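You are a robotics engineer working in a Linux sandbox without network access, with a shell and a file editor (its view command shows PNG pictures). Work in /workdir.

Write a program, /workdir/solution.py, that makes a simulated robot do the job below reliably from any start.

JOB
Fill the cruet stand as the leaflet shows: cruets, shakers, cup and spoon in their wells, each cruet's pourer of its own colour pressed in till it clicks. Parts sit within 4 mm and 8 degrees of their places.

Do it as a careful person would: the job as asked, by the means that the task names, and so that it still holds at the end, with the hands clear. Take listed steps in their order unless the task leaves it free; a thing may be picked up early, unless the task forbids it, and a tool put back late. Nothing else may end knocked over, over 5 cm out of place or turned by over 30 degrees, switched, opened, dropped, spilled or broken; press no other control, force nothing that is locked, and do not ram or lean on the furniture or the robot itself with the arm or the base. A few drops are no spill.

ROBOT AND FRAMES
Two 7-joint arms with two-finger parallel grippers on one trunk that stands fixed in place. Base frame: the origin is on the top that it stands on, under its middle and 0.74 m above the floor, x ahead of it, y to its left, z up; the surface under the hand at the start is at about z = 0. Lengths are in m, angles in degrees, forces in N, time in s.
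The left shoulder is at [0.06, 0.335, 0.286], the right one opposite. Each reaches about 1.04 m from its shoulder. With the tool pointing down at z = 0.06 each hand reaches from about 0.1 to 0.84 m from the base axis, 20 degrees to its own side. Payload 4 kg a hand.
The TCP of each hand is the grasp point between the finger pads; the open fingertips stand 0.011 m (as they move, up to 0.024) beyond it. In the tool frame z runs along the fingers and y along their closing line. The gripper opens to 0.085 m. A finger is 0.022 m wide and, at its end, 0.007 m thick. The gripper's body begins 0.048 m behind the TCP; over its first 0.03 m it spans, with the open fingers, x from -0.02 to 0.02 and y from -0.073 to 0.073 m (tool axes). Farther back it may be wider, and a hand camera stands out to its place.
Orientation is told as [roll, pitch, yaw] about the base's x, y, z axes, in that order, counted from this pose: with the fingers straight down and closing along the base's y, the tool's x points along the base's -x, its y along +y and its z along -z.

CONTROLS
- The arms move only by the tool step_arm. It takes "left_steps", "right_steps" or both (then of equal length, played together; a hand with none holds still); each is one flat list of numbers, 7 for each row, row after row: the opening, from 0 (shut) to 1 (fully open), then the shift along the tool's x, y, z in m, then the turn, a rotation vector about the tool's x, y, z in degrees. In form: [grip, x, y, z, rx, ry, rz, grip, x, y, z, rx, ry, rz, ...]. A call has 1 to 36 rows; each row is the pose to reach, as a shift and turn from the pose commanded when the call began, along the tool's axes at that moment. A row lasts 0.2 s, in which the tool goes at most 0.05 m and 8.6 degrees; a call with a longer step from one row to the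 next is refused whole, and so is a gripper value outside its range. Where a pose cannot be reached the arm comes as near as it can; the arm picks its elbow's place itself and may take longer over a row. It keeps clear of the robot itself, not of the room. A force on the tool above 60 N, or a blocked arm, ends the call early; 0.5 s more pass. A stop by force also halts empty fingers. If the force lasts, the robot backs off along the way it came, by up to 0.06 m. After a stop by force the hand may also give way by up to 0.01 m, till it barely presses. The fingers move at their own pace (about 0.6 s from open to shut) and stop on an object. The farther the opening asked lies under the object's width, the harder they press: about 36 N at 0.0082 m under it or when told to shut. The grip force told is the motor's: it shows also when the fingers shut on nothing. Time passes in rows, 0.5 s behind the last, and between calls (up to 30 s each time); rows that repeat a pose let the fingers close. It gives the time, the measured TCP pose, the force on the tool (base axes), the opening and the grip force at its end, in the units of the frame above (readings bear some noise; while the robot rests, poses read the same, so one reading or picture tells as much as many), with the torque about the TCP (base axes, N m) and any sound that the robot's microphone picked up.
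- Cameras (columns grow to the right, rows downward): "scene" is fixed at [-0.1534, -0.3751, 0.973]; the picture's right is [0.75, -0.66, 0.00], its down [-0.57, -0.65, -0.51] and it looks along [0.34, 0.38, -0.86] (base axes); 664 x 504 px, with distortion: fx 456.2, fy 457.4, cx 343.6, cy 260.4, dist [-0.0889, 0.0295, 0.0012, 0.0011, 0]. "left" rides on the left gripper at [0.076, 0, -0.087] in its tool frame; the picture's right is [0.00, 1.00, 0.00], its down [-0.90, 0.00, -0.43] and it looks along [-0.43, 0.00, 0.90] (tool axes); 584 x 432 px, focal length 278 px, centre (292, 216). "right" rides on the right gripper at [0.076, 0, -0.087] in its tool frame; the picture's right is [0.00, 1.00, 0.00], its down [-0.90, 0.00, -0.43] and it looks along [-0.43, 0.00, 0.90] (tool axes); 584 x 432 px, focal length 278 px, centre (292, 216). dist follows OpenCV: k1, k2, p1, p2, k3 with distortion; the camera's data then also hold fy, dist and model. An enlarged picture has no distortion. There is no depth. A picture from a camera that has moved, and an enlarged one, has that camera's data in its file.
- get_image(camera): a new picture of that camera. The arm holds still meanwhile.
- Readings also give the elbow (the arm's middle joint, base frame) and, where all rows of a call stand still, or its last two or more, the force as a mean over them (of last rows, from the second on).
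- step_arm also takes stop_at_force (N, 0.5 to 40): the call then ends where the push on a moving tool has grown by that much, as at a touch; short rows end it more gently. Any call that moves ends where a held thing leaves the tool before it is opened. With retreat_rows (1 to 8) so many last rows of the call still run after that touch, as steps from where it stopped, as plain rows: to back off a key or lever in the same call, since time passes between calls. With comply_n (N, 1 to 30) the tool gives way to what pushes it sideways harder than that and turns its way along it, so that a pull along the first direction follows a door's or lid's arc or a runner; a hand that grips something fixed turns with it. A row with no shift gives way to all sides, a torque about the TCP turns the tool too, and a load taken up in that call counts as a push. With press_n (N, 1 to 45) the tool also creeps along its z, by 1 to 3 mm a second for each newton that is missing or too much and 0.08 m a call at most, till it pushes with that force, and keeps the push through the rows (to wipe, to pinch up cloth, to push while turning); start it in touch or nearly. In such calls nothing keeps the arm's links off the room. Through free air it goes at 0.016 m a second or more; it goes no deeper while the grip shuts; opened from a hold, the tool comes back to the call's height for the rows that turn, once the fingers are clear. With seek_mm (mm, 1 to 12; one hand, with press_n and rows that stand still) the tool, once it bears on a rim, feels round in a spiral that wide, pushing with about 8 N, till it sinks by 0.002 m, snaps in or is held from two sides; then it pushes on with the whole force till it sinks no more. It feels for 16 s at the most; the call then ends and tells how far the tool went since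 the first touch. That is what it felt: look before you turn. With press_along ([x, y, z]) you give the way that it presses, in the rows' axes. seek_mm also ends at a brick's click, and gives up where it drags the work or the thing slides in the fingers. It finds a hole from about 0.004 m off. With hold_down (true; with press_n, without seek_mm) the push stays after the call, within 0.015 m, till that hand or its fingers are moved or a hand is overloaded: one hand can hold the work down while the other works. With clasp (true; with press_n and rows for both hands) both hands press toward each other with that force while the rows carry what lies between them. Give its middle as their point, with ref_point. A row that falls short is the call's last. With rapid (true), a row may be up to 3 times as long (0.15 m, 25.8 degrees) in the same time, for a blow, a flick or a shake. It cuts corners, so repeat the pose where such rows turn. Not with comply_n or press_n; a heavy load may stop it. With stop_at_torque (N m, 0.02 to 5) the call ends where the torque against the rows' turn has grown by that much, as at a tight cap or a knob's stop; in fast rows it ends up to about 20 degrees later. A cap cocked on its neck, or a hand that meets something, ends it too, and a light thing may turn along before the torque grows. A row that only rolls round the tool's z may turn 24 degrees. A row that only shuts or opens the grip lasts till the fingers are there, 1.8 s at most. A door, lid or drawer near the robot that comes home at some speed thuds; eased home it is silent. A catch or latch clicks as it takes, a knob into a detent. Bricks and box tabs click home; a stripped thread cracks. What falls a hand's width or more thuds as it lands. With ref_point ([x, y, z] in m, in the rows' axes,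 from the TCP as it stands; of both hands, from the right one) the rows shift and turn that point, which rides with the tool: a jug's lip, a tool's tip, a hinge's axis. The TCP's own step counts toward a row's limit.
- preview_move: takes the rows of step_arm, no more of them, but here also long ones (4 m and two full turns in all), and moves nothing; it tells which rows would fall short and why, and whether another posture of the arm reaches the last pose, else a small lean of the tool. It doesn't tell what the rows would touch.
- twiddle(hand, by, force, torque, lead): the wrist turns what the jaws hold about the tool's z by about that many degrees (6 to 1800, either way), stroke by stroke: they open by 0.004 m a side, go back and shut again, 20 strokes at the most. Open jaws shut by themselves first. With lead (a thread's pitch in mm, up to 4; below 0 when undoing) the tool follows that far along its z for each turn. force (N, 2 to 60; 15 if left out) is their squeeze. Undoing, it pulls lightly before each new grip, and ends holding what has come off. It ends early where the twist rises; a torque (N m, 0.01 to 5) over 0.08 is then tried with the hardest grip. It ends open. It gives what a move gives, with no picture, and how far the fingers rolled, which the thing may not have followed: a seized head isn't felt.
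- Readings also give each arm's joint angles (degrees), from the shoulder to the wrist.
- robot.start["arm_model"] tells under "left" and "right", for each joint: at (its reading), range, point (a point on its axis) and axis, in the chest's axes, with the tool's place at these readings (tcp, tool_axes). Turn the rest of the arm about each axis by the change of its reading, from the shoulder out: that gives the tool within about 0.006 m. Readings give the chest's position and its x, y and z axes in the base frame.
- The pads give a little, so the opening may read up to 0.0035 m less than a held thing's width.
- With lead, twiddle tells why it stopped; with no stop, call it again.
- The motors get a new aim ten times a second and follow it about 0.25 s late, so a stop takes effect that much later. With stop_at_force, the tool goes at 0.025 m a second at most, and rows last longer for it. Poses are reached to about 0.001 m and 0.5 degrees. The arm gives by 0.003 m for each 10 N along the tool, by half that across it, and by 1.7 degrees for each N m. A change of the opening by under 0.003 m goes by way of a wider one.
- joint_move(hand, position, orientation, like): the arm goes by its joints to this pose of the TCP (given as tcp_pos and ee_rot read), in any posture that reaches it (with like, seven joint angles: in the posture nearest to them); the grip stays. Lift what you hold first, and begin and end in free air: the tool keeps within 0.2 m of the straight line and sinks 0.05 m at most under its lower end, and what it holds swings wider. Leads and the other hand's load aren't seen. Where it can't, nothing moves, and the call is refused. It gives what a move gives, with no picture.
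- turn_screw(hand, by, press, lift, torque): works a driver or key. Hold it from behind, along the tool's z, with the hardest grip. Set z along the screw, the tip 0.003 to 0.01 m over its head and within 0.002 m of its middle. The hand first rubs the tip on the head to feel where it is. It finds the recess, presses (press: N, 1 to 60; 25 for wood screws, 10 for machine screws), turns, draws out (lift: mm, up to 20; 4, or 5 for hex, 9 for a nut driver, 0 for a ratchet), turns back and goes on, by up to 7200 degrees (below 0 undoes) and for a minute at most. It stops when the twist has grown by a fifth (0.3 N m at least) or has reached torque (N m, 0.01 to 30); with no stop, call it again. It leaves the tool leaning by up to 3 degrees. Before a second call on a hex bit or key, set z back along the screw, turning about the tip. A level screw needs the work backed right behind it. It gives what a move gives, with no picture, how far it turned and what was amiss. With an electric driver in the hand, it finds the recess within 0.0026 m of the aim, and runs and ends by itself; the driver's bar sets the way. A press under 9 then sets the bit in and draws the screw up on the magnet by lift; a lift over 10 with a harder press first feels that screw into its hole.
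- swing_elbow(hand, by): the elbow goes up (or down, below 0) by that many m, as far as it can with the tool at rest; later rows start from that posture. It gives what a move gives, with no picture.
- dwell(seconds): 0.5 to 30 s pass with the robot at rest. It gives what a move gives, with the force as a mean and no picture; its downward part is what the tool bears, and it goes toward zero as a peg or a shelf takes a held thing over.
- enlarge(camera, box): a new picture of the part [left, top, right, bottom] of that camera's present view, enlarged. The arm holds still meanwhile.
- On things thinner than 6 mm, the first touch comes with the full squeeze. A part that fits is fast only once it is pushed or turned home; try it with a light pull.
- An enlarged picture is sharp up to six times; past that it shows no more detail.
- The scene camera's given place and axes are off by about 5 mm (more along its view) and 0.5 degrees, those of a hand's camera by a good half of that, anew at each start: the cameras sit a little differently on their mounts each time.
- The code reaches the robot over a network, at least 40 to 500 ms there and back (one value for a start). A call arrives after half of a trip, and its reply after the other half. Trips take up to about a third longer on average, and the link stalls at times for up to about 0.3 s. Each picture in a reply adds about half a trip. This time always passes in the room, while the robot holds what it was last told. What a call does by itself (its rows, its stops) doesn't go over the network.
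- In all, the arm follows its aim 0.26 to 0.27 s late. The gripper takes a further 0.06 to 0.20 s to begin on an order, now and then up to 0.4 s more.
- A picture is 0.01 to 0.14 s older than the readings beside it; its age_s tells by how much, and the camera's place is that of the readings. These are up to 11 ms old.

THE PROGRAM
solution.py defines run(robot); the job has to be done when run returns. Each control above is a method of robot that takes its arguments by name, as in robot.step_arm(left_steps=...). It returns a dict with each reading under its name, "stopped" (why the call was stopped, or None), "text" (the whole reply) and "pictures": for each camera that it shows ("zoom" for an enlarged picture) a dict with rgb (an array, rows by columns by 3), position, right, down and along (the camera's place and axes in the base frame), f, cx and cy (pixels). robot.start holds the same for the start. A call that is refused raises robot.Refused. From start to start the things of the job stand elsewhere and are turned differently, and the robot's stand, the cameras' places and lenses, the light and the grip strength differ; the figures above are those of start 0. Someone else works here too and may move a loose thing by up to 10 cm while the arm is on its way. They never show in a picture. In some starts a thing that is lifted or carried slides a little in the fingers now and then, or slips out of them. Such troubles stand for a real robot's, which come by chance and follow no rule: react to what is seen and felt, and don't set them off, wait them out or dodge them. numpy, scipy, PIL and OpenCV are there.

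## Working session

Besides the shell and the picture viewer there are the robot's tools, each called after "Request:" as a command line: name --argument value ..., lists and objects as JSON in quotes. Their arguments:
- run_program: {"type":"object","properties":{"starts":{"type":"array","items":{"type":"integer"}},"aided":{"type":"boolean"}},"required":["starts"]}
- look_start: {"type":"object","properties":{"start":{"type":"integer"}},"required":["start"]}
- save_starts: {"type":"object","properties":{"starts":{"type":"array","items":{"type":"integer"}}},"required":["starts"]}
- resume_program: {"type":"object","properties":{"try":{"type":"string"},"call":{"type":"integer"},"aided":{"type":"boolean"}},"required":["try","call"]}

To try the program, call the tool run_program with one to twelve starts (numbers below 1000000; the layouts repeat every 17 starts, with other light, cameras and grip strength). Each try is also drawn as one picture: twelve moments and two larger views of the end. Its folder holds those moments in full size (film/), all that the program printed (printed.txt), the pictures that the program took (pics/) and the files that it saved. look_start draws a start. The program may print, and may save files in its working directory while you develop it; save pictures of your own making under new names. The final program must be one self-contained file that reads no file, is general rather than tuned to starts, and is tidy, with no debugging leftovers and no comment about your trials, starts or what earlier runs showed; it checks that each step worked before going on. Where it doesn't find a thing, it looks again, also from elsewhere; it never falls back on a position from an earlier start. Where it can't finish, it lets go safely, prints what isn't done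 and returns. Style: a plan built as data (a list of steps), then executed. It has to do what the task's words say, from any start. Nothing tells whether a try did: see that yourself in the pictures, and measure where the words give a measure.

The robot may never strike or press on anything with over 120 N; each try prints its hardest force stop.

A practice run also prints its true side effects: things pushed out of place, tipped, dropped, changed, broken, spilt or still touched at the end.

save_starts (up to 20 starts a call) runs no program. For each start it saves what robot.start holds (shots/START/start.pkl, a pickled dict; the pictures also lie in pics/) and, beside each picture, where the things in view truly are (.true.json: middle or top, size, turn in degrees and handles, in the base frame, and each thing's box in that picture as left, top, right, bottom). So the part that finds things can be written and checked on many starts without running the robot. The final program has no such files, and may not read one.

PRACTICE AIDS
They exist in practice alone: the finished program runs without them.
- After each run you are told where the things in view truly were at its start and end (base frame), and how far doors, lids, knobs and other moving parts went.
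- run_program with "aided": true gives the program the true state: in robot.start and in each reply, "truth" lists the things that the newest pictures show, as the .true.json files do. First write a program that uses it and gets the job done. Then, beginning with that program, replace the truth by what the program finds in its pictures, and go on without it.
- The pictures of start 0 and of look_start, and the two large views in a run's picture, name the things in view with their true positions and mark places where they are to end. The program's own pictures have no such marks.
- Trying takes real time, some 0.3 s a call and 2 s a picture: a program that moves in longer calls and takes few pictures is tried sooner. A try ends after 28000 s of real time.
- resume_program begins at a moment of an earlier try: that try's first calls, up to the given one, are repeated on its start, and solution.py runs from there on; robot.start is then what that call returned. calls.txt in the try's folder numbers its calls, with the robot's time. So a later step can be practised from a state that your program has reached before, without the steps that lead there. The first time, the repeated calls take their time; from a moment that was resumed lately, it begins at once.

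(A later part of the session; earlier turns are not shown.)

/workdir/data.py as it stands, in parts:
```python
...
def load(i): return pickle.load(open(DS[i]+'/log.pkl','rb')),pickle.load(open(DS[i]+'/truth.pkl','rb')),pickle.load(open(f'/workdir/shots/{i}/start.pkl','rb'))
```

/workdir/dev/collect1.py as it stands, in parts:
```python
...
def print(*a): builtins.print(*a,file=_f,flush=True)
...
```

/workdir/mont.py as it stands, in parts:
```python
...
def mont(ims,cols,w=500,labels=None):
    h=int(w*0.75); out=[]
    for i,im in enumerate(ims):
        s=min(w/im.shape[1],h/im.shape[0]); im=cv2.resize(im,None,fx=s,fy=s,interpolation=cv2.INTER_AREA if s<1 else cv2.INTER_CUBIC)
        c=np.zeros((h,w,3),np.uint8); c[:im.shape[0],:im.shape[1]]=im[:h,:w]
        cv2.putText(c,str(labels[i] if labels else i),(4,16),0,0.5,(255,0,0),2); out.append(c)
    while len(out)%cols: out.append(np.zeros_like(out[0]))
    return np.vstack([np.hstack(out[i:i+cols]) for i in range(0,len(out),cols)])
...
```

```bash
cd /workdir && cat data.py dev/base0.py dev/kin0.py dev/collect1.py mont.py
```

```text
import glob,pickle
DS=sorted(glob.glob('/workdir/runs/00[789]_start*'),key=lambda d:int(d.split('start')[1])%17)
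def load(i): return pickle.load(open(DS[i]+'/log.pkl','rb')),pickle.load(open(DS[i]+'/truth.pkl','rb')),pickle.load(open(f'/workdir/shots/{i}/start.pkl','rb'))
import numpy as np, time, pickle, cv2
from scipy.spatial.transform import Rotation as Rot
R0=np.diag([-1.,1,-1])
def rot(v): return Rot.from_rotvec(v).as_matrix()
def rpy2R(a): return Rot.from_euler('xyz',a,degrees=True).as_matrix()@R0
def R2rpy(R): return Rot.from_matrix(R@R0).as_euler('xyz',degrees=True)
def unit(v): v=np.asarray(v,float); return v/np.linalg.norm(v)
class Bot:
    def __init__(s,robot):
        s.r=robot; s.last=dict(robot.start); s.grip={'left':1.,'right':1.}; s.log=[]
    def upd(s,r):
        s.last.update({k:v for k,v in r.items() if k!='pictures'}); return r
    def pose(s,h): return np.array(s.last[h+'_tcp_pos']),rpy2R(s.last[h+'_ee_rot'])
    def q(s,h): return np.array(s.last[h+'_joint angles'])
    def move(s,h,p,R,step=0.04,astep=8,hold=1,**kw):
        p0,Ra=s.pose(h); d=Ra.T@(np.asarray(p)-p0); w=Rot.from_matrix(Ra.T@R).as_rotvec()
        n=max(1,int(np.ceil(max(np.linalg.norm(d)/step,np.degrees(np.linalg.norm(w))/astep))))
        rows=[]
        for i in list(range(1,n+1))+[n]*hold: rows+=[s.grip[h],*(d*i/n),*np.degrees(w*i/n)]
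        r=s.upd(s.r.step_arm(**{h+'_steps':[float(x) for x in rows]},**kw))
        p1,R1=s.pose(h)
        print('move',h,np.round(p,4),'err mm',np.round((p1-p)*1e3,1),'deg',np.round(np.degrees(Rot.from_matrix(R1@R.T).as_rotvec()),2),r['stopped'],'q',s.q(h),'t',r['clock'])
        return r
    def jmove(s,h,p,R,like=None):
        kw={} if like is None else {'like':[float(x) for x in like]}
        try: r=s.upd(s.r.joint_move(hand=h,position=[float(x) for x in p],orientation=[float(x) for x in R2rpy(R)],**kw))
        except s.r.Refused as e: print('refused',e); return None
        p1,R1=s.pose(h)
        print('jmove',h,np.round(p,4),'err mm',np.round((p1-p)*1e3,1),'deg',np.round(np.degrees(Rot.from_matrix(R1@R.T).as_rotvec()),2),r['stopped'],'q',s.q(h),'t',r['clock'])
        return r
    def setgrip(s,h,g):
        s.grip[h]=g
        r=s.upd(s.r.step_arm(**{h+'_steps':[g,0,0,0,0,0,0]})); print('grip',g,r[h+'_width'],r[h+'_grasp_force']); return r
    def pic(s,h,box=None,tag=''):
        r=s.r.get_image(camera=h) if box is None else s.r.enlarge(camera=h,box=[int(x) for x in box])
        P=r['pictures'][h if box is None else 'zoom']; P['hand']=h; P['tag']=tag
        if h!='scene': P['tcp']=s.pose(h); P['width']=s.last[h+'_width']
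        P['truth']=r.get('truth'); s.log.append(P); return P
    def save(s): pickle.dump(s.log,open('log.pkl','wb'))
CAMP=np.array([0.076,0,-0.087]); CAMR=np.array([[0,1,0],[-0.9026,0,-0.4305],[-0.4305,0,0.9026]]).T
def view_pose(target,dist,az,elev,ahead=0):
    """camera looks at target along azimuth az, elev deg below the horizon (>90: past vertical)"""
    a,e=np.radians([az,elev]); al=np.array([np.cos(a)*np.cos(e),np.sin(a)*np.cos(e),-np.sin(e)])
    right=np.array([-np.sin(a),np.cos(a),0]); down=np.cross(al,right)
    Rc=np.stack([right,down,al],1); c=np.asarray(target)-al*dist
    Rc=Rc@rot([-np.radians(ahead),0,0])
    R=Rc@CAMR.T
    U,_,V=np.linalg.svd(R); R=U@V
    return c-R@CAMP,R
def proj(P,X):
    d=np.asarray(X)-P['position']; z=d@P['along']
    return np.stack([P['cx']+P['f']*(d@P['right'])/z,P['cy']+P['f']*(d@P['down'])/z],-1)
def rots(axis,ang):
    a=np.asarray(axis,float); K=np.array([[0,-a[2],a[1]],[a[2],0,-a[0]],[-a[1],a[0],0]])
    ang=np.asarray(ang)[...,None,None]
    return np.eye(3)+np.sin(ang)*K+(1-np.cos(ang))*(K@K)
class Kin:
    def __init__(s,start,h):
        m=start['arm_model'][h]; C=np.array(start['chest axes']).T; c=np.array(start['chest position'])
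        s.at=np.array(m['at']); s.lim=np.array(m['range']); s.pt=np.array(m['point'])@C.T+c
        s.ax=np.array([unit(a) for a in m['axis']])@C.T; s.tcp=C@m['tcp']+c; s.Rt=C@np.array(m['tool_axes']).T
        s.sg=np.array([-1,1,1,1,1,1,1.]) if s.ax[0,2]<0 else np.array([1,1,-1,1,-1,1,-1.])
        P,A,p,R=s.fk(np.zeros(7))
        s.S=np.array([P[0,0],P[0,1],P[1,2]]); s.L1=P[3,2]-P[1,2]; s.L2=P[5,2]-P[3,2]; s.L3=p[2]-P[5,2]; s.Rz=R
    def fk(s,q):
        q=np.asarray(q,float); R=np.broadcast_to(np.eye(3),q.shape[:-1]+(3,3)); t=np.zeros(q.shape[:-1]+(3,)); P=[];A=[]
        for i in range(7):
            P.append(R@s.pt[i]+t); A.append(R@s.ax[i])
            R=R@rots(s.ax[i],np.radians(q[...,i]-s.at[i])); t=P[-1]-R@s.pt[i]
        return np.stack(P,-2),np.stack(A,-2),R@s.tcp+t,R@s.Rt
    def ik(s,p,R,sw=np.arange(-90,91,15)):
        W=p-s.L3*R[:,2]; d=W-s.S; L=np.linalg.norm(d); n=d/L
        if L>s.L1+s.L2-0.005 or L<0.2: return np.zeros((0,7))
        a=(s.L1**2-s.L2**2+L*L)/(2*L); r=np.sqrt(s.L1**2-a*a)
        u=unit(np.array([0,0,1])-n[2]*n); v=np.cross(n,u); sw=np.radians(sw)[:,None]
        E=a*n+r*(np.cos(sw)*u+np.sin(sw)*v); out=[]; Z=[0,0,1];Y=[0,1,0]
        for b1 in (1,-1):
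            q1=np.arctan2(b1*E[:,1],b1*E[:,0]); q2=b1*np.arccos(E[:,2]/s.L1); M=rots(Z,q1)@rots(Y,q2)
            f=np.einsum('nji,nj->ni',M,d-E)/s.L2; q3=np.arctan2(f[:,1],f[:,0]); q4=np.arccos(f[:,2])
            M=M@rots(Z,q3)@rots(Y,q4); N=M.transpose(0,2,1)@R@s.Rz.T
            for b2 in (1,-1):
                q5=np.arctan2(b2*N[:,1,2],b2*N[:,0,2]); q6=b2*np.arccos(np.clip(N[:,2,2],-1,1)); q7=np.arctan2(b2*N[:,2,1],-b2*N[:,2,0])
                out.append(np.degrees(np.stack([q1,q2,q3,q4,q5,q6,q7],1))*s.sg)
        q=np.vstack(out); return q[np.all((q>s.lim[:,0]+3)&(q<s.lim[:,1]-3),1)]
    def refine(s,q,p,R):
        for _ in range(3):
            P,A,pp,RR=s.fk(q)
            J=np.concatenate([np.cross(A,pp[:,None]-P),A],2).transpose(0,2,1)
            e=np.concatenate([p-pp,Rot.from_matrix(R@RR.transpose(0,2,1)).as_rotvec()],1)
            q=q+np.degrees((J.transpose(0,2,1)@np.linalg.solve(J@J.transpose(0,2,1)+1e-5*np.eye(6),e[...,None]))[...,0])
        return q
def go(b,K,h,p,R):
    k=K[h]; q=k.ik(np.asarray(p,float),R,np.arange(-45,46,7.5))
    if not len(q): print('no ik',h,p); return False
    q=k.refine(q,np.asarray(p,float),R); q=q[np.all((q>k.lim[:,0]+3)&(q<k.lim[:,1]-3),1)]
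    if len(q): q=q[k.fk(q)[0][:,3,1]>-0.37]
    if not len(q): print('no ik',h,p); return False
    q0=b.q(h); c=np.abs(q-q0).sum(1)+300*np.abs(k.fk(q)[0][:,3,2]-0.7); q=q[np.argmin(c)]
    t0=b.last['clock']; w=time.time()
    r=b.jmove(h,p,R,like=q)
    if r is None: return False
    print('   like',np.round(q,1),'dq max',np.abs(q-q0).max().round(0),np.abs(q-q0).argmax(),'dt',round(r['clock']-t0,1),'real',round(time.time()-w,1))
    return True
import numpy as np, time, pickle, cv2
import builtins
_f=open("out.txt","w")
def print(*a): builtins.print(*a,file=_f,flush=True)
from scipy.spatial.transform import Rotation as Rot
R0=np.diag([-1.,1,-1])
def rot(v): return Rot.from_rotvec(v).as_matrix()
def rpy2R(a): return Rot.from_euler('xyz',a,degrees=True).as_matrix()@R0
def R2rpy(R): return Rot.from_matrix(R@R0).as_euler('xyz',degrees=True)
def unit(v): v=np.asarray(v,float); return v/np.linalg.norm(v)
class Bot:
    def __init__(s,robot):
        s.r=robot; s.last=dict(robot.start); s.grip={'left':1.,'right':1.}; s.log=[]
    def upd(s,r):
        s.last.update({k:v for k,v in r.items() if k!='pictures'}); return r
    def pose(s,h): return np.array(s.last[h+'_tcp_pos']),rpy2R(s.last[h+'_ee_rot'])
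    def q(s,h): return np.array(s.last[h+'_joint angles'])
    def move(s,h,p,R,step=0.04,astep=8,hold=1,**kw):
        p0,Ra=s.pose(h); d=Ra.T@(np.asarray(p)-p0); w=Rot.from_matrix(Ra.T@R).as_rotvec()
        n=max(1,int(np.ceil(max(np.linalg.norm(d)/step,np.degrees(np.linalg.norm(w))/astep))))
        rows=[]
        for i in list(range(1,n+1))+[n]*hold: rows+=[s.grip[h],*(d*i/n),*np.degrees(w*i/n)]
        r=s.upd(s.r.step_arm(**{h+'_steps':[float(x) for x in rows]},**kw))
        p1,R1=s.pose(h)
        print('move',h,np.round(p,4),'err mm',np.round((p1-p)*1e3,1),'deg',np.round(np.degrees(Rot.from_matrix(R1@R.T).as_rotvec()),2),r['stopped'],'q',s.q(h),'t',r['clock'])
        return r
    def jmove(s,h,p,R,like=None):
        kw={} if like is None else {'like':[float(x) for x in like]}
        try: r=s.upd(s.r.joint_move(hand=h,position=[float(x) for x in p],orientation=[float(x) for x in R2rpy(R)],**kw))
        except s.r.Refused as e: print('refused',e); return None
        p1,R1=s.pose(h)
        print('jmove',h,np.round(p,4),'err mm',np.round((p1-p)*1e3,1),'deg',np.round(np.degrees(Rot.from_matrix(R1@R.T).as_rotvec()),2),r['stopped'],'q',s.q(h),'t',r['clock'])
        return r
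    def setgrip(s,h,g):
        s.grip[h]=g
        r=s.upd(s.r.step_arm(**{h+'_steps':[g,0,0,0,0,0,0]})); print('grip',g,r[h+'_width'],r[h+'_grasp_force']); return r
    def pic(s,h,box=None,tag=''):
        r=s.r.get_image(camera=h) if box is None else s.r.enlarge(camera=h,box=[int(x) for x in box])
        P=r['pictures'][h if box is None else 'zoom']; P['hand']=h; P['tag']=tag
        if h!='scene': P['tcp']=s.pose(h); P['width']=s.last[h+'_width']
        P['truth']=r.get('truth'); s.log.append(P); return P
    def save(s): pickle.dump(s.log,open('log.pkl','wb'))
CAMP=np.array([0.076,0,-0.087]); CAMR=np.array([[0,1,0],[-0.9026,0,-0.4305],[-0.4305,0,0.9026]]).T
def view_pose(target,dist,az,elev,ahead=0):
    """camera looks at target along azimuth az, elev deg below the horizon (>90: past vertical)"""
    a,e=np.radians([az,elev]); al=np.array([np.cos(a)*np.cos(e),np.sin(a)*np.cos(e),-np.sin(e)])
    right=np.array([-np.sin(a),np.cos(a),0]); down=np.cross(al,right)
    Rc=np.stack([right,down,al],1); c=np.asarray(target)-al*dist
    Rc=Rc@rot([-np.radians(ahead),0,0])
    R=Rc@CAMR.T
    U,_,V=np.linalg.svd(R); R=U@V
    return c-R@CAMP,R
def proj(P,X):
    d=np.asarray(X)-P['position']; z=d@P['along']
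    return np.stack([P['cx']+P['f']*(d@P['right'])/z,P['cy']+P['f']*(d@P['down'])/z],-1)
def rots(axis,ang):
    a=np.asarray(axis,float); K=np.array([[0,-a[2],a[1]],[a[2],0,-a[0]],[-a[1],a[0],0]])
    ang=np.asarray(ang)[...,None,None]
    return np.eye(3)+np.sin(ang)*K+(1-np.cos(ang))*(K@K)
class Kin:
    def __init__(s,start,h):
        m=start['arm_model'][h]; C=np.array(start['chest axes']).T; c=np.array(start['chest position'])
        s.at=np.array(m['at']); s.lim=np.array(m['range']); s.pt=np.array(m['point'])@C.T+c
        s.ax=np.array([unit(a) for a in m['axis']])@C.T; s.tcp=C@m['tcp']+c; s.Rt=C@np.array(m['tool_axes']).T
        s.sg=np.array([-1,1,1,1,1,1,1.]) if s.ax[0,2]<0 else np.array([1,1,-1,1,-1,1,-1.])
        P,A,p,R=s.fk(np.zeros(7))
        s.S=np.array([P[0,0],P[0,1],P[1,2]]); s.L1=P[3,2]-P[1,2]; s.L2=P[5,2]-P[3,2]; s.L3=p[2]-P[5,2]; s.Rz=R
    def fk(s,q):
        q=np.asarray(q,float); R=np.broadcast_to(np.eye(3),q.shape[:-1]+(3,3)); t=np.zeros(q.shape[:-1]+(3,)); P=[];A=[]
        for i in range(7):
            P.append(R@s.pt[i]+t); A.append(R@s.ax[i])
            R=R@rots(s.ax[i],np.radians(q[...,i]-s.at[i])); t=P[-1]-R@s.pt[i]
        return np.stack(P,-2),np.stack(A,-2),R@s.tcp+t,R@s.Rt
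    def ik(s,p,R,sw=np.arange(-90,91,15)):
        W=p-s.L3*R[:,2]; d=W-s.S; L=np.linalg.norm(d); n=d/L
        if L>s.L1+s.L2-0.005 or L<0.2: return np.zeros((0,7))
        a=(s.L1**2-s.L2**2+L*L)/(2*L); r=np.sqrt(s.L1**2-a*a)
        u=unit(np.array([0,0,1])-n[2]*n); v=np.cross(n,u); sw=np.radians(sw)[:,None]
        E=a*n+r*(np.cos(sw)*u+np.sin(sw)*v); out=[]; Z=[0,0,1];Y=[0,1,0]
        for b1 in (1,-1):
            q1=np.arctan2(b1*E[:,1],b1*E[:,0]); q2=b1*np.arccos(E[:,2]/s.L1); M=rots(Z,q1)@rots(Y,q2)
            f=np.einsum('nji,nj->ni',M,d-E)/s.L2; q3=np.arctan2(f[:,1],f[:,0]); q4=np.arccos(f[:,2])
            M=M@rots(Z,q3)@rots(Y,q4); N=M.transpose(0,2,1)@R@s.Rz.T
            for b2 in (1,-1):
                q5=np.arctan2(b2*N[:,1,2],b2*N[:,0,2]); q6=b2*np.arccos(np.clip(N[:,2,2],-1,1)); q7=np.arctan2(b2*N[:,2,1],-b2*N[:,2,0])
                out.append(np.degrees(np.stack([q1,q2,q3,q4,q5,q6,q7],1))*s.sg)
        q=np.vstack(out); return q[np.all((q>s.lim[:,0]+3)&(q<s.lim[:,1]-3),1)]
    def refine(s,q,p,R):
        for _ in range(3):
            P,A,pp,RR=s.fk(q)
            J=np.concatenate([np.cross(A,pp[:,None]-P),A],2).transpose(0,2,1)
            e=np.concatenate([p-pp,Rot.from_matrix(R@RR.transpose(0,2,1)).as_rotvec()],1)
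            q=q+np.degrees((J.transpose(0,2,1)@np.linalg.solve(J@J.transpose(0,2,1)+1e-5*np.eye(6),e[...,None]))[...,0])
        return q
def go(b,K,h,p,R):
    k=K[h]; q=k.ik(np.asarray(p,float),R,np.arange(-45,46,7.5))
    if not len(q): print('no ik',h,p); return False
    q=k.refine(q,np.asarray(p,float),R); q=q[np.all((q>k.lim[:,0]+3)&(q<k.lim[:,1]-3),1)]
    if len(q): q=q[k.fk(q)[0][:,3,1]>-0.37]
    if not len(q): print('no ik',h,p); return False
    q0=b.q(h); c=np.abs(q-q0).sum(1)+300*np.abs(k.fk(q)[0][:,3,2]-0.7); q=q[np.argmin(c)]
    t0=b.last['clock']; w=time.time()
    r=b.jmove(h,p,R,like=q)
    if r is None: return False
    print('   like',np.round(q,1),'dq max',np.abs(q-q0).max().round(0),np.abs(q-q0).argmax(),'dt',round(r['clock']-t0,1),'real',round(time.time()-w,1))
    return True
def run(robot):
    w=time.time()
    b=Bot(robot); K={h:Kin(robot.start,h) for h in ('left','right')}
    T={t['name']:t for t in robot.start['truth']}
    def view(h,p,R,tag,box=None):
        if go(b,K,h,p,R):
            b.upd(robot.dwell(seconds=0.5)); P=b.pic(h,box,tag=tag); P['q']={a:b.q(a) for a in K}; T.update({t['name']:t for t in P['truth']}); return P
    def camview(h,c,az,el):
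        p,R=view_pose(c,0,az,el); return view(h,p,R,'survey')
    for x,y in ((0.56,0.08),(0.38,0.15),(0.38,0.5),(0.56,0.45)): camview('left',[x,y,0.52],180,62 if x>0.5 else 80)
    for x,y in ((0.56,-0.33),(0.38,-0.36),(0.38,-0.12),(0.56,-0.05)): camview('right',[x,y,0.52],180,62 if x>0.5 else 80)
    c=np.array(T['cruet stand']['centre'])+[0,0,0.019]
    for h,azs,names in (('right',(180,-90,90),('steel mixing cup','steel tablespoon','green pourer','purple pourer','yellow pourer','orange pourer')),('left',(180,90,-90),('salt shaker','pepper shaker','oil cruet','balsamic cruet','lemon cruet','syrup cruet'))):
        for a,dist,el in zip(azs,(0.42,0.3,0.33),(85,75,65)):
            p,R=view_pose(c,dist,a,el,ahead=12); view(h,p,R,'stand')
        for n in names:
            if n not in T: continue
            c1=np.array(T[n]['centre'])
            for a,el in ((180,80),(180,60),(135,65),(-135,65),(-90,65),(90,65)):
                p,R=view_pose(c1,0.26,a,el,ahead=8)
                if p[1]<-0.42 or (p-0.3*R[:,2])[1]<-0.41 or (p[0]>0.5 and p[2]<0.2 and abs(p[1]-T['leaflet']['centre'][1])<0.3) or p[2]<0.17: continue
                if view(h,p,R,n,[292-135,177-100,292+135,177+100]): break
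        if h=='right': go(b,K,'right',[0.38,-0.36,0.36],rpy2R([0,0,180]))
    print('real',time.time()-w)
    b.save(); pickle.dump(T,open('truth.pkl','wb'))
import sys,cv2,numpy as np
def mont(ims,cols,w=500,labels=None):
    h=int(w*0.75); out=[]
    for i,im in enumerate(ims):
        s=min(w/im.shape[1],h/im.shape[0]); im=cv2.resize(im,None,fx=s,fy=s,interpolation=cv2.INTER_AREA if s<1 else cv2.INTER_CUBIC)
        c=np.zeros((h,w,3),np.uint8); c[:im.shape[0],:im.shape[1]]=im[:h,:w]
        cv2.putText(c,str(labels[i] if labels else i),(4,16),0,0.5,(255,0,0),2); out.append(c)
    while len(out)%cols: out.append(np.zeros_like(out[0]))
    return np.vstack([np.hstack(out[i:i+cols]) for i in range(0,len(out),cols)])
if __name__=='__main__':
    out,cols,w=sys.argv[1],int(sys.argv[2]),int(sys.argv[3]); fs=sys.argv[4:]
    cv2.imwrite(out,mont([cv2.imread(f) for f in fs],cols,w,[f.split('/')[-1][:-4] for f in fs]))
```

```bash
cd /workdir && cat t4.py && python3 -c "
from data import *
import numpy as np, json
L,T,S=load(0)
for k,v in T.items(): print(k,v)
print(S.keys())
print([ (p['tag'],p['hand']) for p in L])
print(L[0].keys())
"
python3 - <<'E'
import sys; sys.path.insert(0,'/workdir')
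from data import *
from mont import mont
import cv2
L,T,S=load(0)
ims=[p['rgb'][...,::-1] for p in L]
cv2.imwrite('/workdir/tmp/a.png',mont(ims[:12],4,480,[p['tag']+' '+p['hand'] for p in L[:12]]))
cv2.imwrite('/workdir/tmp/b.png',mont(ims[12:],5,400,[p['tag']+' '+p['hand'] for p in L[12:]]))
E
```

```text
exec(open('dev/base0.py').read())
from scipy.optimize import least_squares
from scipy.ndimage import map_coordinates
np.set_printoptions(precision=3,suppress=True,linewidth=150)
L=[P for P in pickle.load(open('runs/005_start14/log.pkl','rb')) if P['tag']=='stand'][1::2]
G0=np.array([[-100.5,42,23],[-33.5,42,23],[33.5,42,23],[100.5,42,23],[-94.5,-36,26.5],[36,-30.5,18.5],[100,-30.5,18.5]])/1e3
def model(g,box):
    X=[];N=[];I=[]
    a=np.linspace(0,2*np.pi,48,endpoint=False); n=np.stack([np.cos(a),np.sin(a),0*a],1)
    for x,y,r in g: X.append(n*r+[x,y,0.038]); N.append(n)
    t=np.linspace(-0.9,0.9,30)
    for s in(-1,1):
        X.append(np.stack([t*box[0],0*t+s*box[1],0*t+0.038],1)); N.append(np.tile([0,s,0.],(30,1)))
        X.append(np.stack([0*t+s*box[0],t*box[1],0*t+0.038],1)); N.append(np.tile([s,0,0.],(30,1)))
    t=np.linspace(-0.7,0.7,8)
    for s in(-1,1):
        X.append(np.stack([box[2]+t*box[4],0*t+box[3]+s*box[5],0*t+0.038],1)); N.append(np.tile([0,s,0.],(8,1)))
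        X.append(np.stack([box[2]+0*t+s*box[4],t*box[5]*0.5+box[3],0*t+0.038],1)); N.append(np.tile([s,0,0.],(8,1)))
    return np.vstack(X),np.vstack(N)
B0=np.array([0.135,0.075,-0.026,-0.030,0.008,0.002])
def cam(P,c,mode):
    R=np.stack([P['right'],P['down'],P['along']],1); p=P['position']
    if mode=='tcp': tp,tR=P['tcp']; R=tR@CAMR; p=tp+tR@CAMP
    return p+R@c[:3]+c[6:9],rot(c[9:12])@R@rot(c[3:6]),P['f']*(1+c[12])
def pr(P,C,X):
    d=(X-C[0])@C[1]; return np.array([P['cx'],P['cy']])+C[2]*d[:,:2]/d[:,2:]
def unpack(x): return x[:3],x[3:16],x[16:29],G0+x[29:50].reshape(7,3),B0+x[50:56]
def pts(x,P,mode):
    s,cl,cr,g,b=unpack(x); X,N=model(g,b); Rs=rot([0,0,np.radians(-87)+s[2]]); X=X@Rs.T+[0.235+s[0],0.111+s[1],0]; N=N@Rs.T
    C=cam(P,cl if P['hand']=='left' else cr,mode); u=pr(P,C,X); n=pr(P,C,X+N*1e-4)-u
    return u,n/np.linalg.norm(n,axis=1)[:,None],X,N,C
for mode,free in (('given',list(range(6))),('given',list(range(9))),('given',list(range(13))),('tcp',list(range(6)))):
    x=np.zeros(56); idx=[0,1,2]+[3+i for i in free]+[16+i for i in free]+list(range(29,56))
    for rng in (10,6,3,2,2):
        obs=[]
        for P in L:
            u,n,X,N,C=pts(x,P,mode); t=np.arange(-rng,rng+.01,0.25); g=cv2.GaussianBlur(P['rgb'].astype(np.float32).mean(2),(0,0),0.7)
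            S=u[:,None]+n[:,None]*t[None,:,None]; f=lambda S:map_coordinates(g,[S[...,1]-0.5,S[...,0]-0.5],order=3,mode='nearest')
            d=f(S+n[:,None]*0.5)-f(S-n[:,None]*0.5); k=d.argmax(1); m=d.max(1)
            ok=(m>5)&(k>0)&(k<len(t)-1)
            ok[336:456]&=(((C[0]-X)*N).sum(1)<0)[336:456]
            obs.append((u+n*t[k][:,None],n,ok))
        def res(y):
            z=x.copy(); z[idx]=y; r=[]
            for P,(o,n,ok) in zip(L,obs): r.append((((pts(z,P,mode)[0]-o)*n).sum(1))[ok])
            return np.concatenate(r+[y*10])
        sol=least_squares(res,x[idx],loss='soft_l1',f_scale=0.2,x_scale=1e-3); x[idx]=sol.x
    s,cl,cr,g,b=unpack(x); r=res(x[idx])
    print(mode,len(free),'med',np.median(np.abs(r)),'stand',s*[1e3,1e3,57.3])
    sc=np.array([1e3]*3+[57.3]*3+[1e3]*3+[57.3]*3+[100]); print(cl*sc); print(cr*sc)
    if len(free)==9 or mode=='tcp': print((g*1e3).ravel(),b*1e3)
for P in L:
    tp,tR=P['tcp']; R=np.stack([P['right'],P['down'],P['along']],1)
    print(P['hand'],(P['position']-tp-tR@CAMP)*1e3,np.degrees(Rot.from_matrix(R@(tR@CAMR).T).as_rotvec()))
cruet stand {'name': 'cruet stand', 'centre': [0.322, 0.069, 0.019], 'size': [0.27, 0.15, 0.038], 'yaw': -93.0, 'tilt': 0, 'foot_top_z': [0.0, 0.038]}
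oil cruet {'name': 'oil cruet', 'centre': [0.457, 0.241, 0.071], 'size': [0.044, 0.044, 0.118], 'yaw': 36.0, 'tilt': 0, 'foot_top_z': [0.012, 0.13]}
balsamic cruet {'name': 'balsamic cruet', 'centre': [0.39, 0.538, 0.059], 'size': [0.044, 0.044, 0.118], 'yaw': 90.0, 'tilt': 0, 'foot_top_z': [0.0, 0.118]}
lemon cruet {'name': 'lemon cruet', 'centre': [0.2, 0.432, 0.059], 'size': [0.044, 0.044, 0.118], 'yaw': 12.0, 'tilt': 0, 'foot_top_z': [0.0, 0.118]}
syrup cruet {'name': 'syrup cruet', 'centre': [0.262, 0.269, 0.071], 'size': [0.044, 0.044, 0.118], 'yaw': -105.0, 'tilt': 0, 'foot_top_z': [0.012, 0.13]}
steel mixing cup {'name': 'steel mixing cup', 'centre': [0.193, -0.181, 0.028], 'size': [0.058, 0.057, 0.056], 'yaw': -32.0, 'tilt': 0, 'foot_top_z': [0.0, 0.056]}
steel tablespoon {'name': 'steel tablespoon', 'centre': [0.288, -0.117, 0.024], 'size': [0.045, 0.018, 0.133], 'yaw': 104.0, 'tilt': 93, 'foot_top_z': [0.009, 0.04]}
salt shaker {'name': 'salt shaker', 'centre': [0.306, 0.335, 0.047], 'size': [0.035, 0.035, 0.069], 'yaw': 127.0, 'tilt': 0, 'foot_top_z': [0.012, 0.081]}
pepper shaker {'name': 'pepper shaker', 'centre': [0.181, 0.206, 0.035], 'size': [0.035, 0.035, 0.069], 'yaw': -59.0, 'tilt': 0, 'foot_top_z': [0.0, 0.069]}
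green pourer {'name': 'green pourer', 'centre': [0.205, -0.346, 0.029], 'size': [0.027, 0.027, 0.058], 'yaw': 59.0, 'tilt': 0, 'foot_top_z': [0.0, 0.058]}
purple pourer {'name': 'purple pourer', 'centre': [0.488, -0.341, 0.041], 'size': [0.027, 0.027, 0.058], 'yaw': -26.0, 'tilt': 0, 'foot_top_z': [0.012, 0.07]}
yellow pourer {'name': 'yellow pourer', 'centre': [0.2, -0.262, 0.029], 'size': [0.027, 0.027, 0.058], 'yaw': 152.0, 'tilt': 0, 'foot_top_z': [0.0, 0.058]}
orange pourer {'name': 'orange pourer', 'centre': [0.442, -0.252, 0.041], 'size': [0.027, 0.027, 0.058], 'yaw': 15.0, 'tilt': 0, 'foot_top_z': [0.012, 0.07]}
leaflet {'name': 'leaflet', 'centre': [0.62, 0.042, 0.133], 'size': [0.42, 0.193, 0.265], 'yaw': -92.0, 'tilt': 0, 'foot_top_z': [0.0, 0.265]}
drying board {'name': 'drying board', 'centre': [0.372, -0.238, 0.018], 'size': [0.25, 0.25, 0.036], 'yaw': -90.0, 'tilt': 0, 'foot_top_z': [0.0, 0.036]}
bamboo board {'name': 'bamboo board', 'centre': [0.359, 0.361, 0.006], 'size': [0.25, 0.25, 0.012], 'yaw': -90.0, 'tilt': 0, 'foot_top_z': [0.0, 0.012]}
folded t-shirt {'name': 'folded t-shirt', 'centre': [0.333, 0.803, 0.01], 'size': [0.163, 0.178, 0.02], 'yaw': -91.0, 'tilt': 0, 'foot_top_z': [-0.002, 0.022]}
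red t-shirt {'name': 'red t-shirt', 'centre': [0.114, 0.792, 0.02], 'corners': [[0.026, 0.745, 0.002], [0.139, 0.681, 0.022], [0.154, 0.901, 0.011], [0.097, 0.912, 0.021]], 'top_z': 0.055, 'own_corners': [[0.07, 0.813, 0.001], [0.101, 0.809, 0.002], [0.052, 0.822, 0.003], [0.144, 0.738, 0.001]], 'lies_open': 0.28, 'neck': [0.121, 0.861, 0.002]}
dict_keys(['stopped', 'text', 'clock', 'left_tcp_pos', 'left_ee_rot', 'left_ft_force', 'left_torque', 'left_width', 'left_grasp_force', 'left_joint angles', 'left_elbow', 'right_tcp_pos', 'right_ee_rot', 'right_ft_force', 'right_torque', 'right_width', 'right_grasp_force', 'right_joint angles', 'right_elbow', 'chest position', 'chest axes', 'pictures', 'arm_model'])
[('survey', 'left'), ('survey', 'left'), ('survey', 'left'), ('survey', 'left'), ('survey', 'right'), ('survey', 'right'), ('survey', 'right'), ('survey', 'right'), ('stand', 'right'), ('stand', 'right'), ('stand', 'right'), ('steel mixing cup', 'right'), ('steel tablespoon', 'right'), ('green pourer', 'right'), ('purple pourer', 'right'), ('yellow pourer', 'right'), ('orange pourer', 'right'), ('stand', 'left'), ('stand', 'left'), ('stand', 'left'), ('salt shaker', 'left'), ('pepper shaker', 'left'), ('oil cruet', 'left'), ('balsamic cruet', 'left'), ('lemon cruet', 'left'), ('syrup cruet', 'left')]
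dict_keys(['position', 'right', 'down', 'along', 'f', 'cx', 'cy', 'age_s', 'rgb', 'hand', 'tag', 'tcp', 'width', 'truth', 'q'])
```

View /workdir/tmp/a.png

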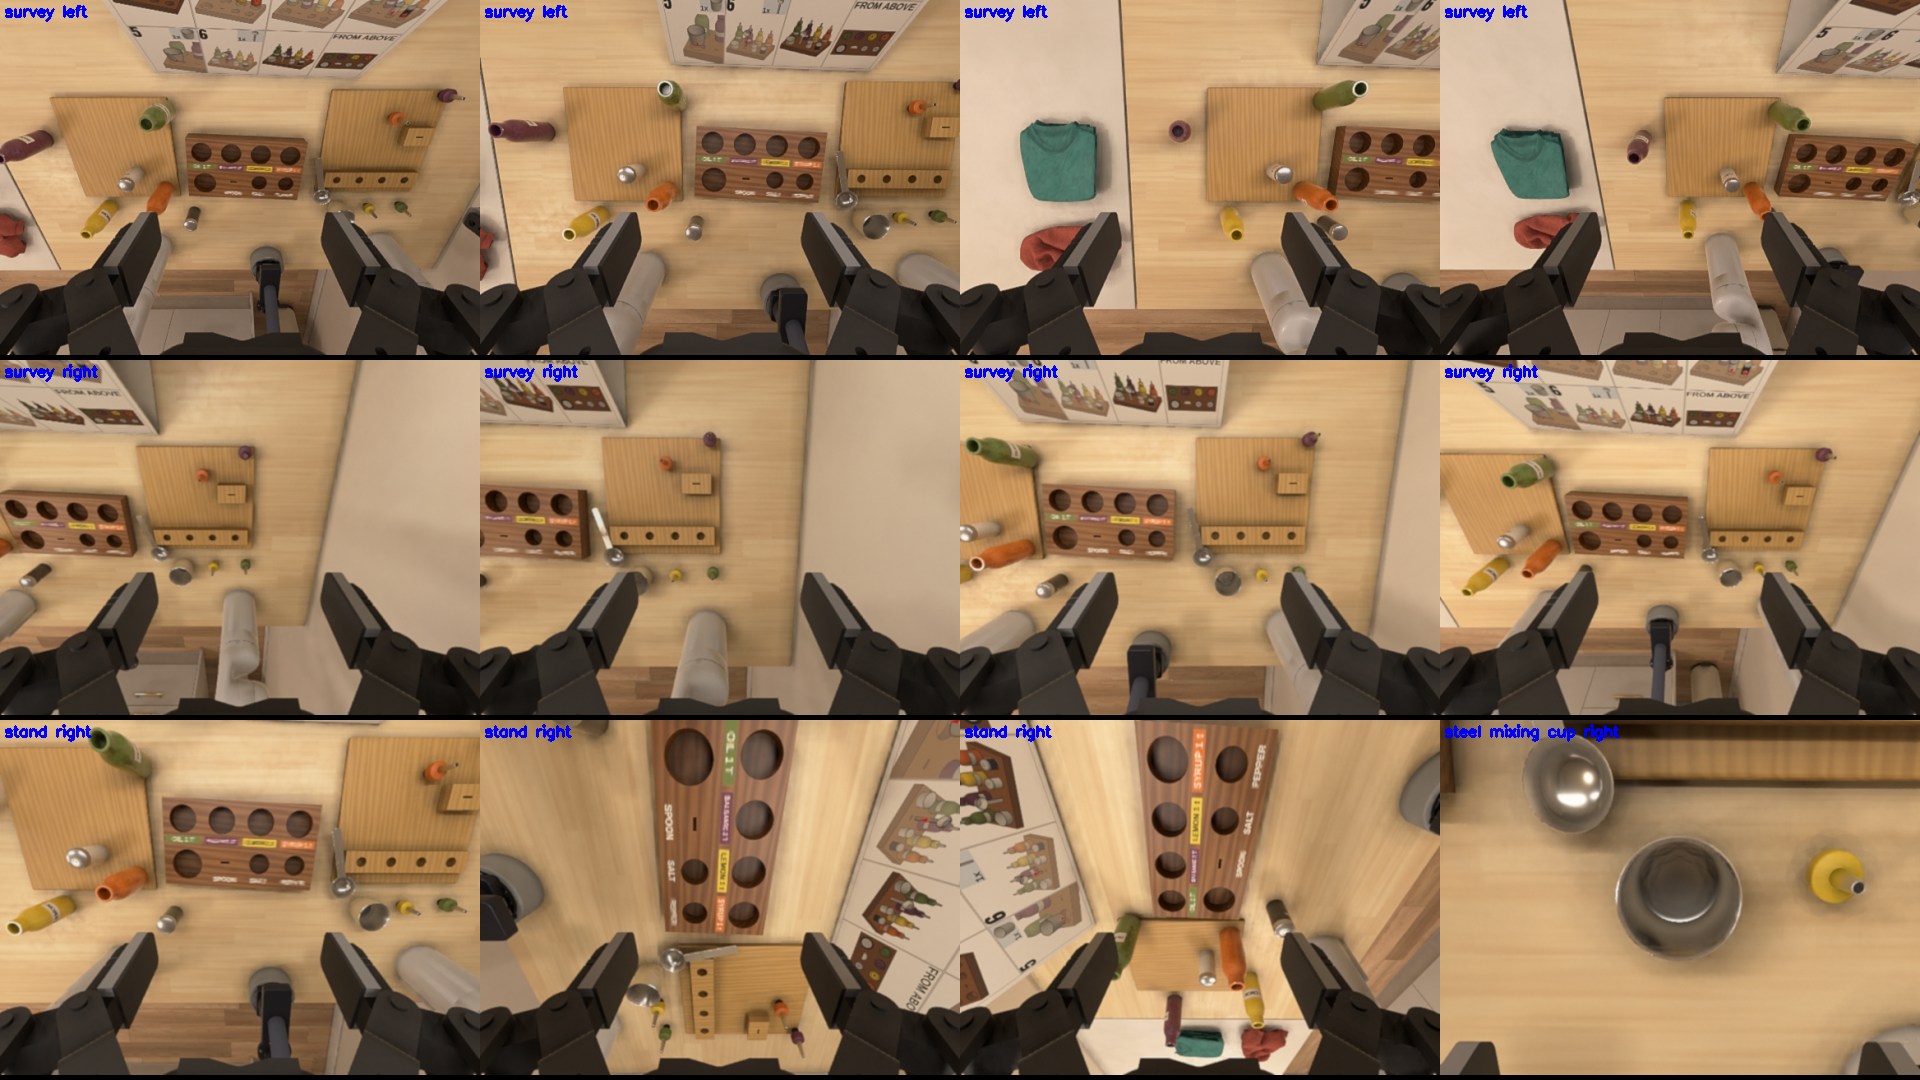

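View /workdir/tmp/b.png

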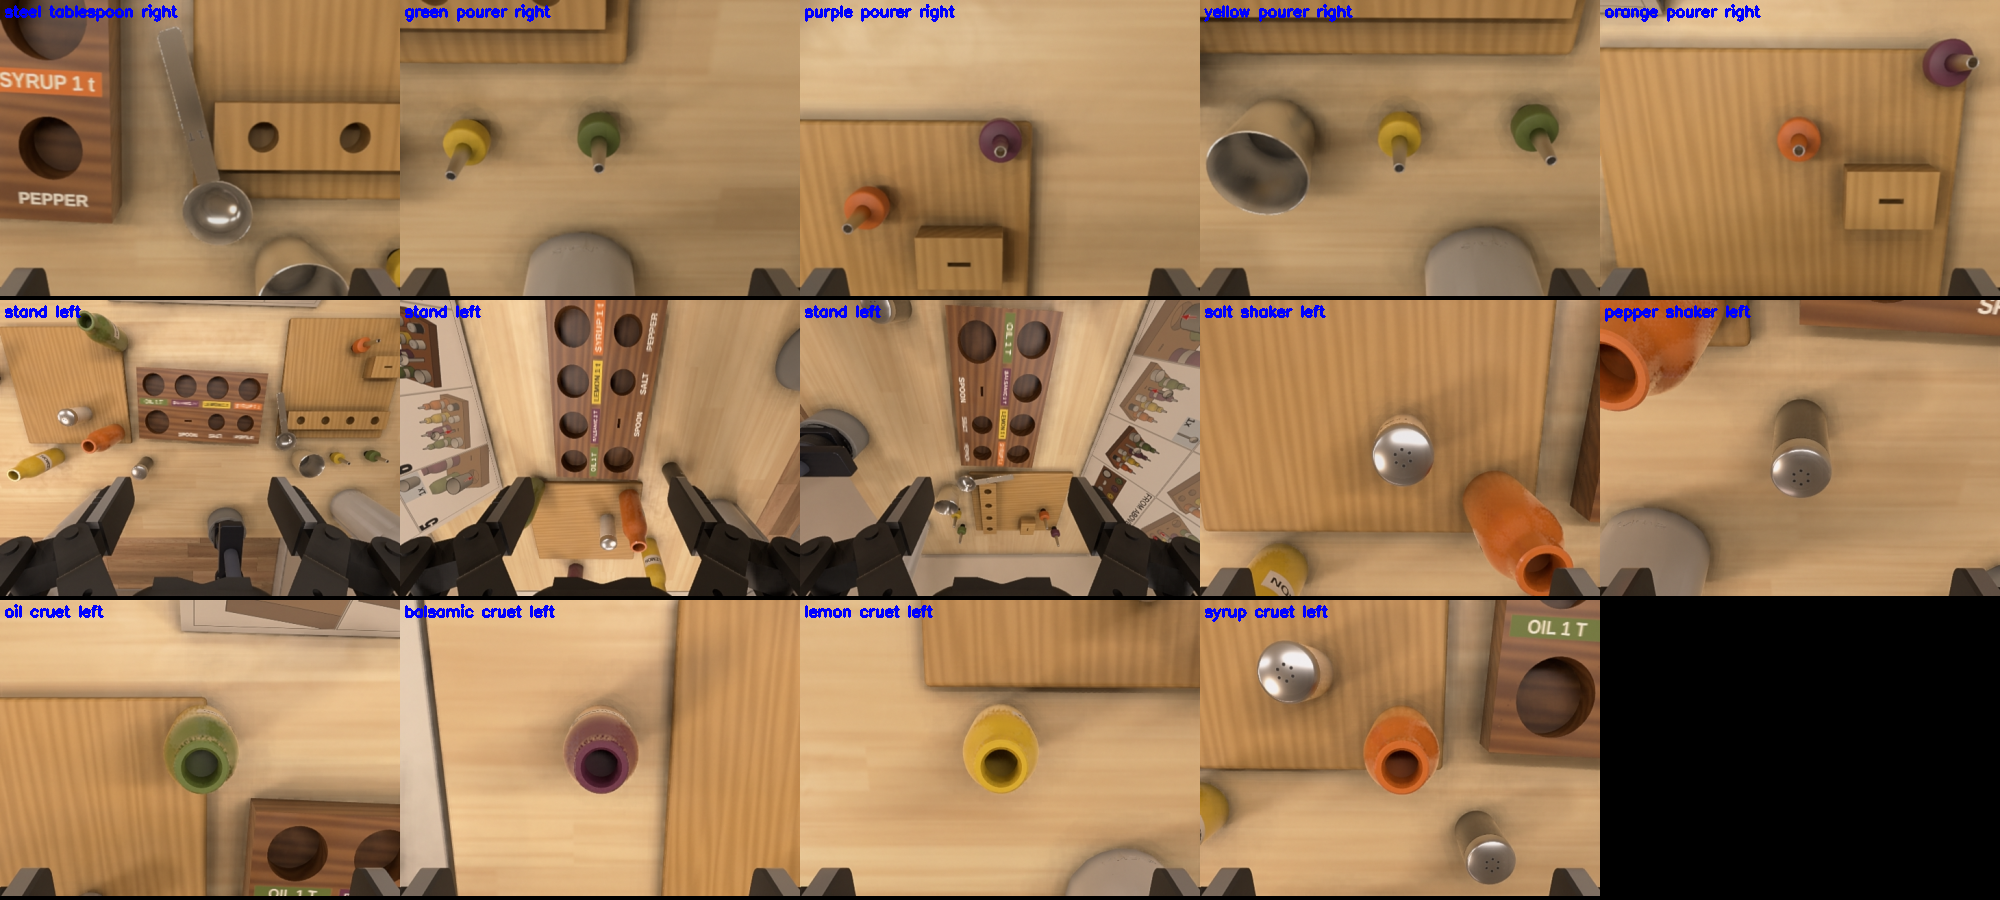

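```bash
cd /workdir && python3 - <<'E'
from data import *
import numpy as np
ab={'cruet stand':'ST','oil cruet':'oil','balsamic cruet':'bal','lemon cruet':'lem','syrup cruet':'syr','green pourer':'gP','purple pourer':'pP','yellow pourer':'yP','orange pourer':'oP','salt shaker':'salt','pepper shaker':'pep','steel mixing cup':'cup','steel tablespoon':'spn','leaflet':'leaf','drying board':'dry','bamboo board':'bam'}
for i in range(17):
    L,T,S=load(i)
    s=f'{i}: '
    for n,a in ab.items():
        if n not in T: s+=a+' ?; '; continue
        t=T[n]; c=np.round(np.array(t['centre'])*1000).astype(int)
        s+=f"{a} {c[0]},{c[1]}"+(f" z{c[2]} T{t['tilt']} y{t['yaw']:.0f}" if t['tilt'] else (f" y{t['yaw']:.0f}" if a in('ST','leaf','dry','bam') else ''))+'; '
    print(s)
    print('    other:',[ (n,T[n].get('centre')) for n in T if n not in ab and 'shirt' not in n])
E
```

```text
0: ST 322,69 y-93; oil 457,241; bal 390,538; lem 200,432; syr 262,269; gP 205,-346; pP 488,-341; yP 200,-262; oP 442,-252; salt 306,335; pep 181,206; cup 193,-181; spn 288,-117 z24 T93 y104; leaf 620,42 y-92; dry 372,-238 y-90; bam 359,361 y-90; 
    other: []
1: ST 277,-98 y2; oil 289,386; bal 247,464 z22 T90 y-134; lem 140,165 z22 T90 y92; syr 416,348; gP 420,-552; pP 223,-541; yP 349,-272 z25 T93 y-92; oP 368,-295; salt 280,120; pep 436,175; cup 459,-266; spn 320,-506 z12 T75 y3; leaf 630,-84 y-89; dry 354,-375 y-89; bam 359,198 y-90; 
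    other: []
2: ST 340,125 y-179; oil 348,358; bal 260,287; lem 472,262; syr 256,628; gP 405,19 z13 T93 y29; pP 408,-63; yP 350,-276; oP 337,7; salt 392,435; pep 174,441 z18 T90 y89; cup 326,-134; spn 242,-253 z8 T87 y53; leaf 623,101 y-92; dry 356,-137 y-90; bam 356,453 y-90; 
    other: []
3: ST 230,10 y-86; oil 193,358; bal 440,121; lem 439,312; syr 225,233; gP 183,-402; pP 341,-390; yP 270,-482 z13 T93 y1; oP 473,-146; salt 461,396; pep 455,236; cup 549,-325 z26 T84 y-68; spn 410,-168 z8 T88 y56; leaf 628,0 y-90; dry 357,-292 y-88; bam 342,315 y-88; 
    other: []
4: ST 316,58 y-90; oil 208,358; bal 163,403 z22 T90 y-84; lem 377,336; syr 277,260; gP 332,-501 z13 T93 y-91; pP 421,143; yP 215,-331; oP 450,-210; salt 546,363 z17 T90 y-89; pep 356,516; cup 345,-169; spn 162,-132 z4 T82 y129; leaf 615,54 y-91; dry 356,-237 y-90; bam 362,347 y-88; 
    other: []
5: ST 259,23 y-180; oil 195,394; bal 352,318; lem 462,390; syr 324,533; gP 467,-99; pP 332,-313; yP 480,-156; oP 452,-27; salt 467,184; pep 452,533 z17 T90 y2; cup 368,-133; spn 462,-283 z16 T81 y-6; leaf 628,64 y-89; dry 358,-209 y-97; bam 347,358 y-89; 
    other: []
6: ST 350,39 y-16; oil 257,556 z22 T90 y1; bal 554,353 z22 T90 y90; lem 206,364; syr 322,413; gP 438,-134; pP 297,-386 z13 T93 y-43; yP 201,-372; oP 180,-257; salt 179,506 z18 T90 y-94; pep 187,236; cup 438,-236; spn 345,-360 z14 T75 y-9; leaf 619,30 y-90; dry 356,-237 y-90; bam 356,353 y-90; 
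    other: []
7: ST 308,-50 y-90; oil 322,376; bal 558,319 z22 T90 y-88; lem 206,342; syr 453,398; gP 194,-28; pP 456,10; yP 438,-195; oP 389,-356; salt 301,116 z34 T50 y-176; pep 172,167 z18 T90 y-85; cup 388,-488 z33 T18 y177; spn 332,-369 z16 T82 y146; leaf 613,-71 y-93; dry 347,-335 y-92; bam 359,272 y-86; 
    other: []
8: ST 192,-132 y171; oil 435,116; bal 421,-50; lem 205,255; syr 176,22; gP 417,-427; pP 442,-258; yP 192,-351; oP 385,-509; salt 309,309; pep 262,61; cup 469,-537; spn 256,-536 z24 T65 y-147; leaf 625,-118 y-89; dry 369,-490 y-92; bam 364,143 y-85; 
    other: []
9: ST 235,22 y-91; oil 316,474; bal 343,390; lem 293,203; syr 420,122; gP 220,-453; pP 276,-356 z25 T93 y91; yP 150,-374; oP 385,-485 z13 T93 y-1; salt 156,225; pep 480,325 z17 T90 y-87; cup 285,-209; spn 419,-207 z15 T80 y-166; leaf 567,19 y-90; dry 306,-287 y-90; bam 306,303 y-90; 
    other: []
10: ST 210,84 y-172; oil 393,437; bal 471,149; lem 399,197; syr 432,308; gP 398,-250; pP 456,-173; yP 225,-401; oP 324,-316; salt 430,518; pep 469,453; cup 207,-321 z33 T19 y165; spn 414,-150 z14 T78 y175; leaf 621,99 y-93; dry 356,-237 y-90; bam 356,353 y-90; 
    other: []
11: ST 287,-59 y-90; oil 452,-35; bal 332,195; lem 354,471 z22 T90 y172; syr 414,239; gP 290,-483; pP 470,-150; yP 199,-436; oP 221,-251; salt 176,357 z17 T90 y80; pep 460,62; cup 345,-272; spn 127,-237 z4 T82 y92; leaf 613,-22 y-90; dry 356,-337 y-90; bam 334,257 y-99; 
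    other: []
12: ST 316,-42 y-90; oil 570,293 z22 T90 y85; bal 183,250; lem 448,227; syr 270,213; gP 324,-451; pP 467,-35; yP 211,-132; oP 445,-253; salt 238,428; pep 240,326; cup 441,-344; spn 400,-98 z39 T107 y61; leaf 610,-32 y-89; dry 348,-374 y-100; bam 361,237 y-90; 
    other: []
13: ST 287,-31 y-94; oil 194,273; bal 197,353; lem 562,264 z22 T90 y-90; syr 352,422; gP 306,-514; pP 426,-44; yP 396,-292; oP 489,-308; salt 434,397; pep 357,156; cup 178,-228; spn 227,-448 z7 T85 y-144; leaf 609,-29 y-87; dry 356,-337 y-90; bam 356,253 y-90; 
    other: []
14: ST 235,111 y-87; oil 351,381; bal 275,589; lem 520,604 z22 T90 y-2; syr 453,248; gP 204,-84; pP 424,-330; yP 398,-206; oP 466,-108; salt 168,379 z17 T90 y-89; pep 344,466; cup 199,-317; spn 464,-236 z8 T88 y-55; leaf 626,119 y-89; dry 356,-187 y-90; bam 356,403 y-90; 
    other: []
15: ST 245,163 y74; oil 446,524; bal 376,557; lem 185,360; syr 470,442; gP 395,-276; pP 474,-269; yP 451,-13; oP 214,-149; salt 211,513; pep 400,273; cup 467,-166; spn 371,-95 z16 T82 y121; leaf 608,132 y-88; dry 350,-156 y-86; bam 356,453 y-90; 
    other: []
16: ST 310,-8 y-20; oil 329,300; bal 198,312; lem 465,455 z22 T90 y1; syr 267,201; gP 158,-342 z13 T93 y-128; pP 169,-253 z13 T93 y-99; yP 323,-251; oP 338,-169; salt 248,431; pep 320,431 z17 T90 y-1; cup 255,-485; spn 407,-492 z4 T82 y-112; leaf 615,-70 y-92; dry 347,-335 y-95; bam 367,254 y-89; 
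    other: []
```

```bash
cd /workdir && python3 - <<'E'
import pickle,cv2
from mont import mont
L=pickle.load(open('runs/004_start4/log.pkl','rb'))
print([(i,p['tag'],p['rgb'].shape,round(p['f'])) for i,p in enumerate(L)])
from data import *
L0,T,S=load(0)
print([(p['rgb'].shape,round(p['f']),p['cx'],p['cy']) for p in L0[10:13]])
print(S['arm_model']['left']['range'])
cv2.imwrite('tmp/a.png',mont([p['rgb'][...,::-1] for p in L],5,400,[f"{i} {p['tag']}" for i,p in enumerate(L)]))
E
```

```text
[(0, '', (504, 664, 3), 4922), (1, '', (504, 664, 3), 4869), (2, '', (504, 664, 3), 4990), (3, '', (504, 664, 3), 5030), (4, '', (504, 664, 3), 6104), (5, 'salt shaker', (432, 584, 3), 278), (6, 'salt shaker', (432, 584, 3), 1344), (7, 'lemon cruet', (432, 584, 3), 278), (8, 'lemon cruet', (432, 584, 3), 865), (9, 'pepper shaker', (432, 584, 3), 278), (10, 'pepper shaker', (432, 584, 3), 1202), (11, 'green pourer', (432, 584, 3), 278), (12, 'green pourer', (432, 584, 3), 1344), (13, 'steel tablespoon', (432, 584, 3), 278), (14, 'steel tablespoon', (432, 584, 3), 865), (15, 'steel tablespoon', (432, 584, 3), 278), (16, 'steel tablespoon', (432, 584, 3), 865), (17, 'steel mixing cup', (432, 584, 3), 278), (18, 'steel mixing cup', (432, 584, 3), 1202), (19, 'orange pourer', (432, 584, 3), 278), (20, 'orange pourer', (432, 584, 3), 1503), (21, 'cruet stand', (432, 584, 3), 278), (22, 'cruet stand', (432, 584, 3), 475)]
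[((432, 584, 3), 278, 292.0, 216.0), ((432, 584, 3), 601, 292.0, 300.2), ((432, 584, 3), 601, 292.0, 300.2)]
[[-175.0, 175.0], [-126.0, 126.0], [-175.0, 175.0], [2.0, 145.0], [-175.0, 175.0], [-117.0, 117.0], [-175.0, 175.0]]
```

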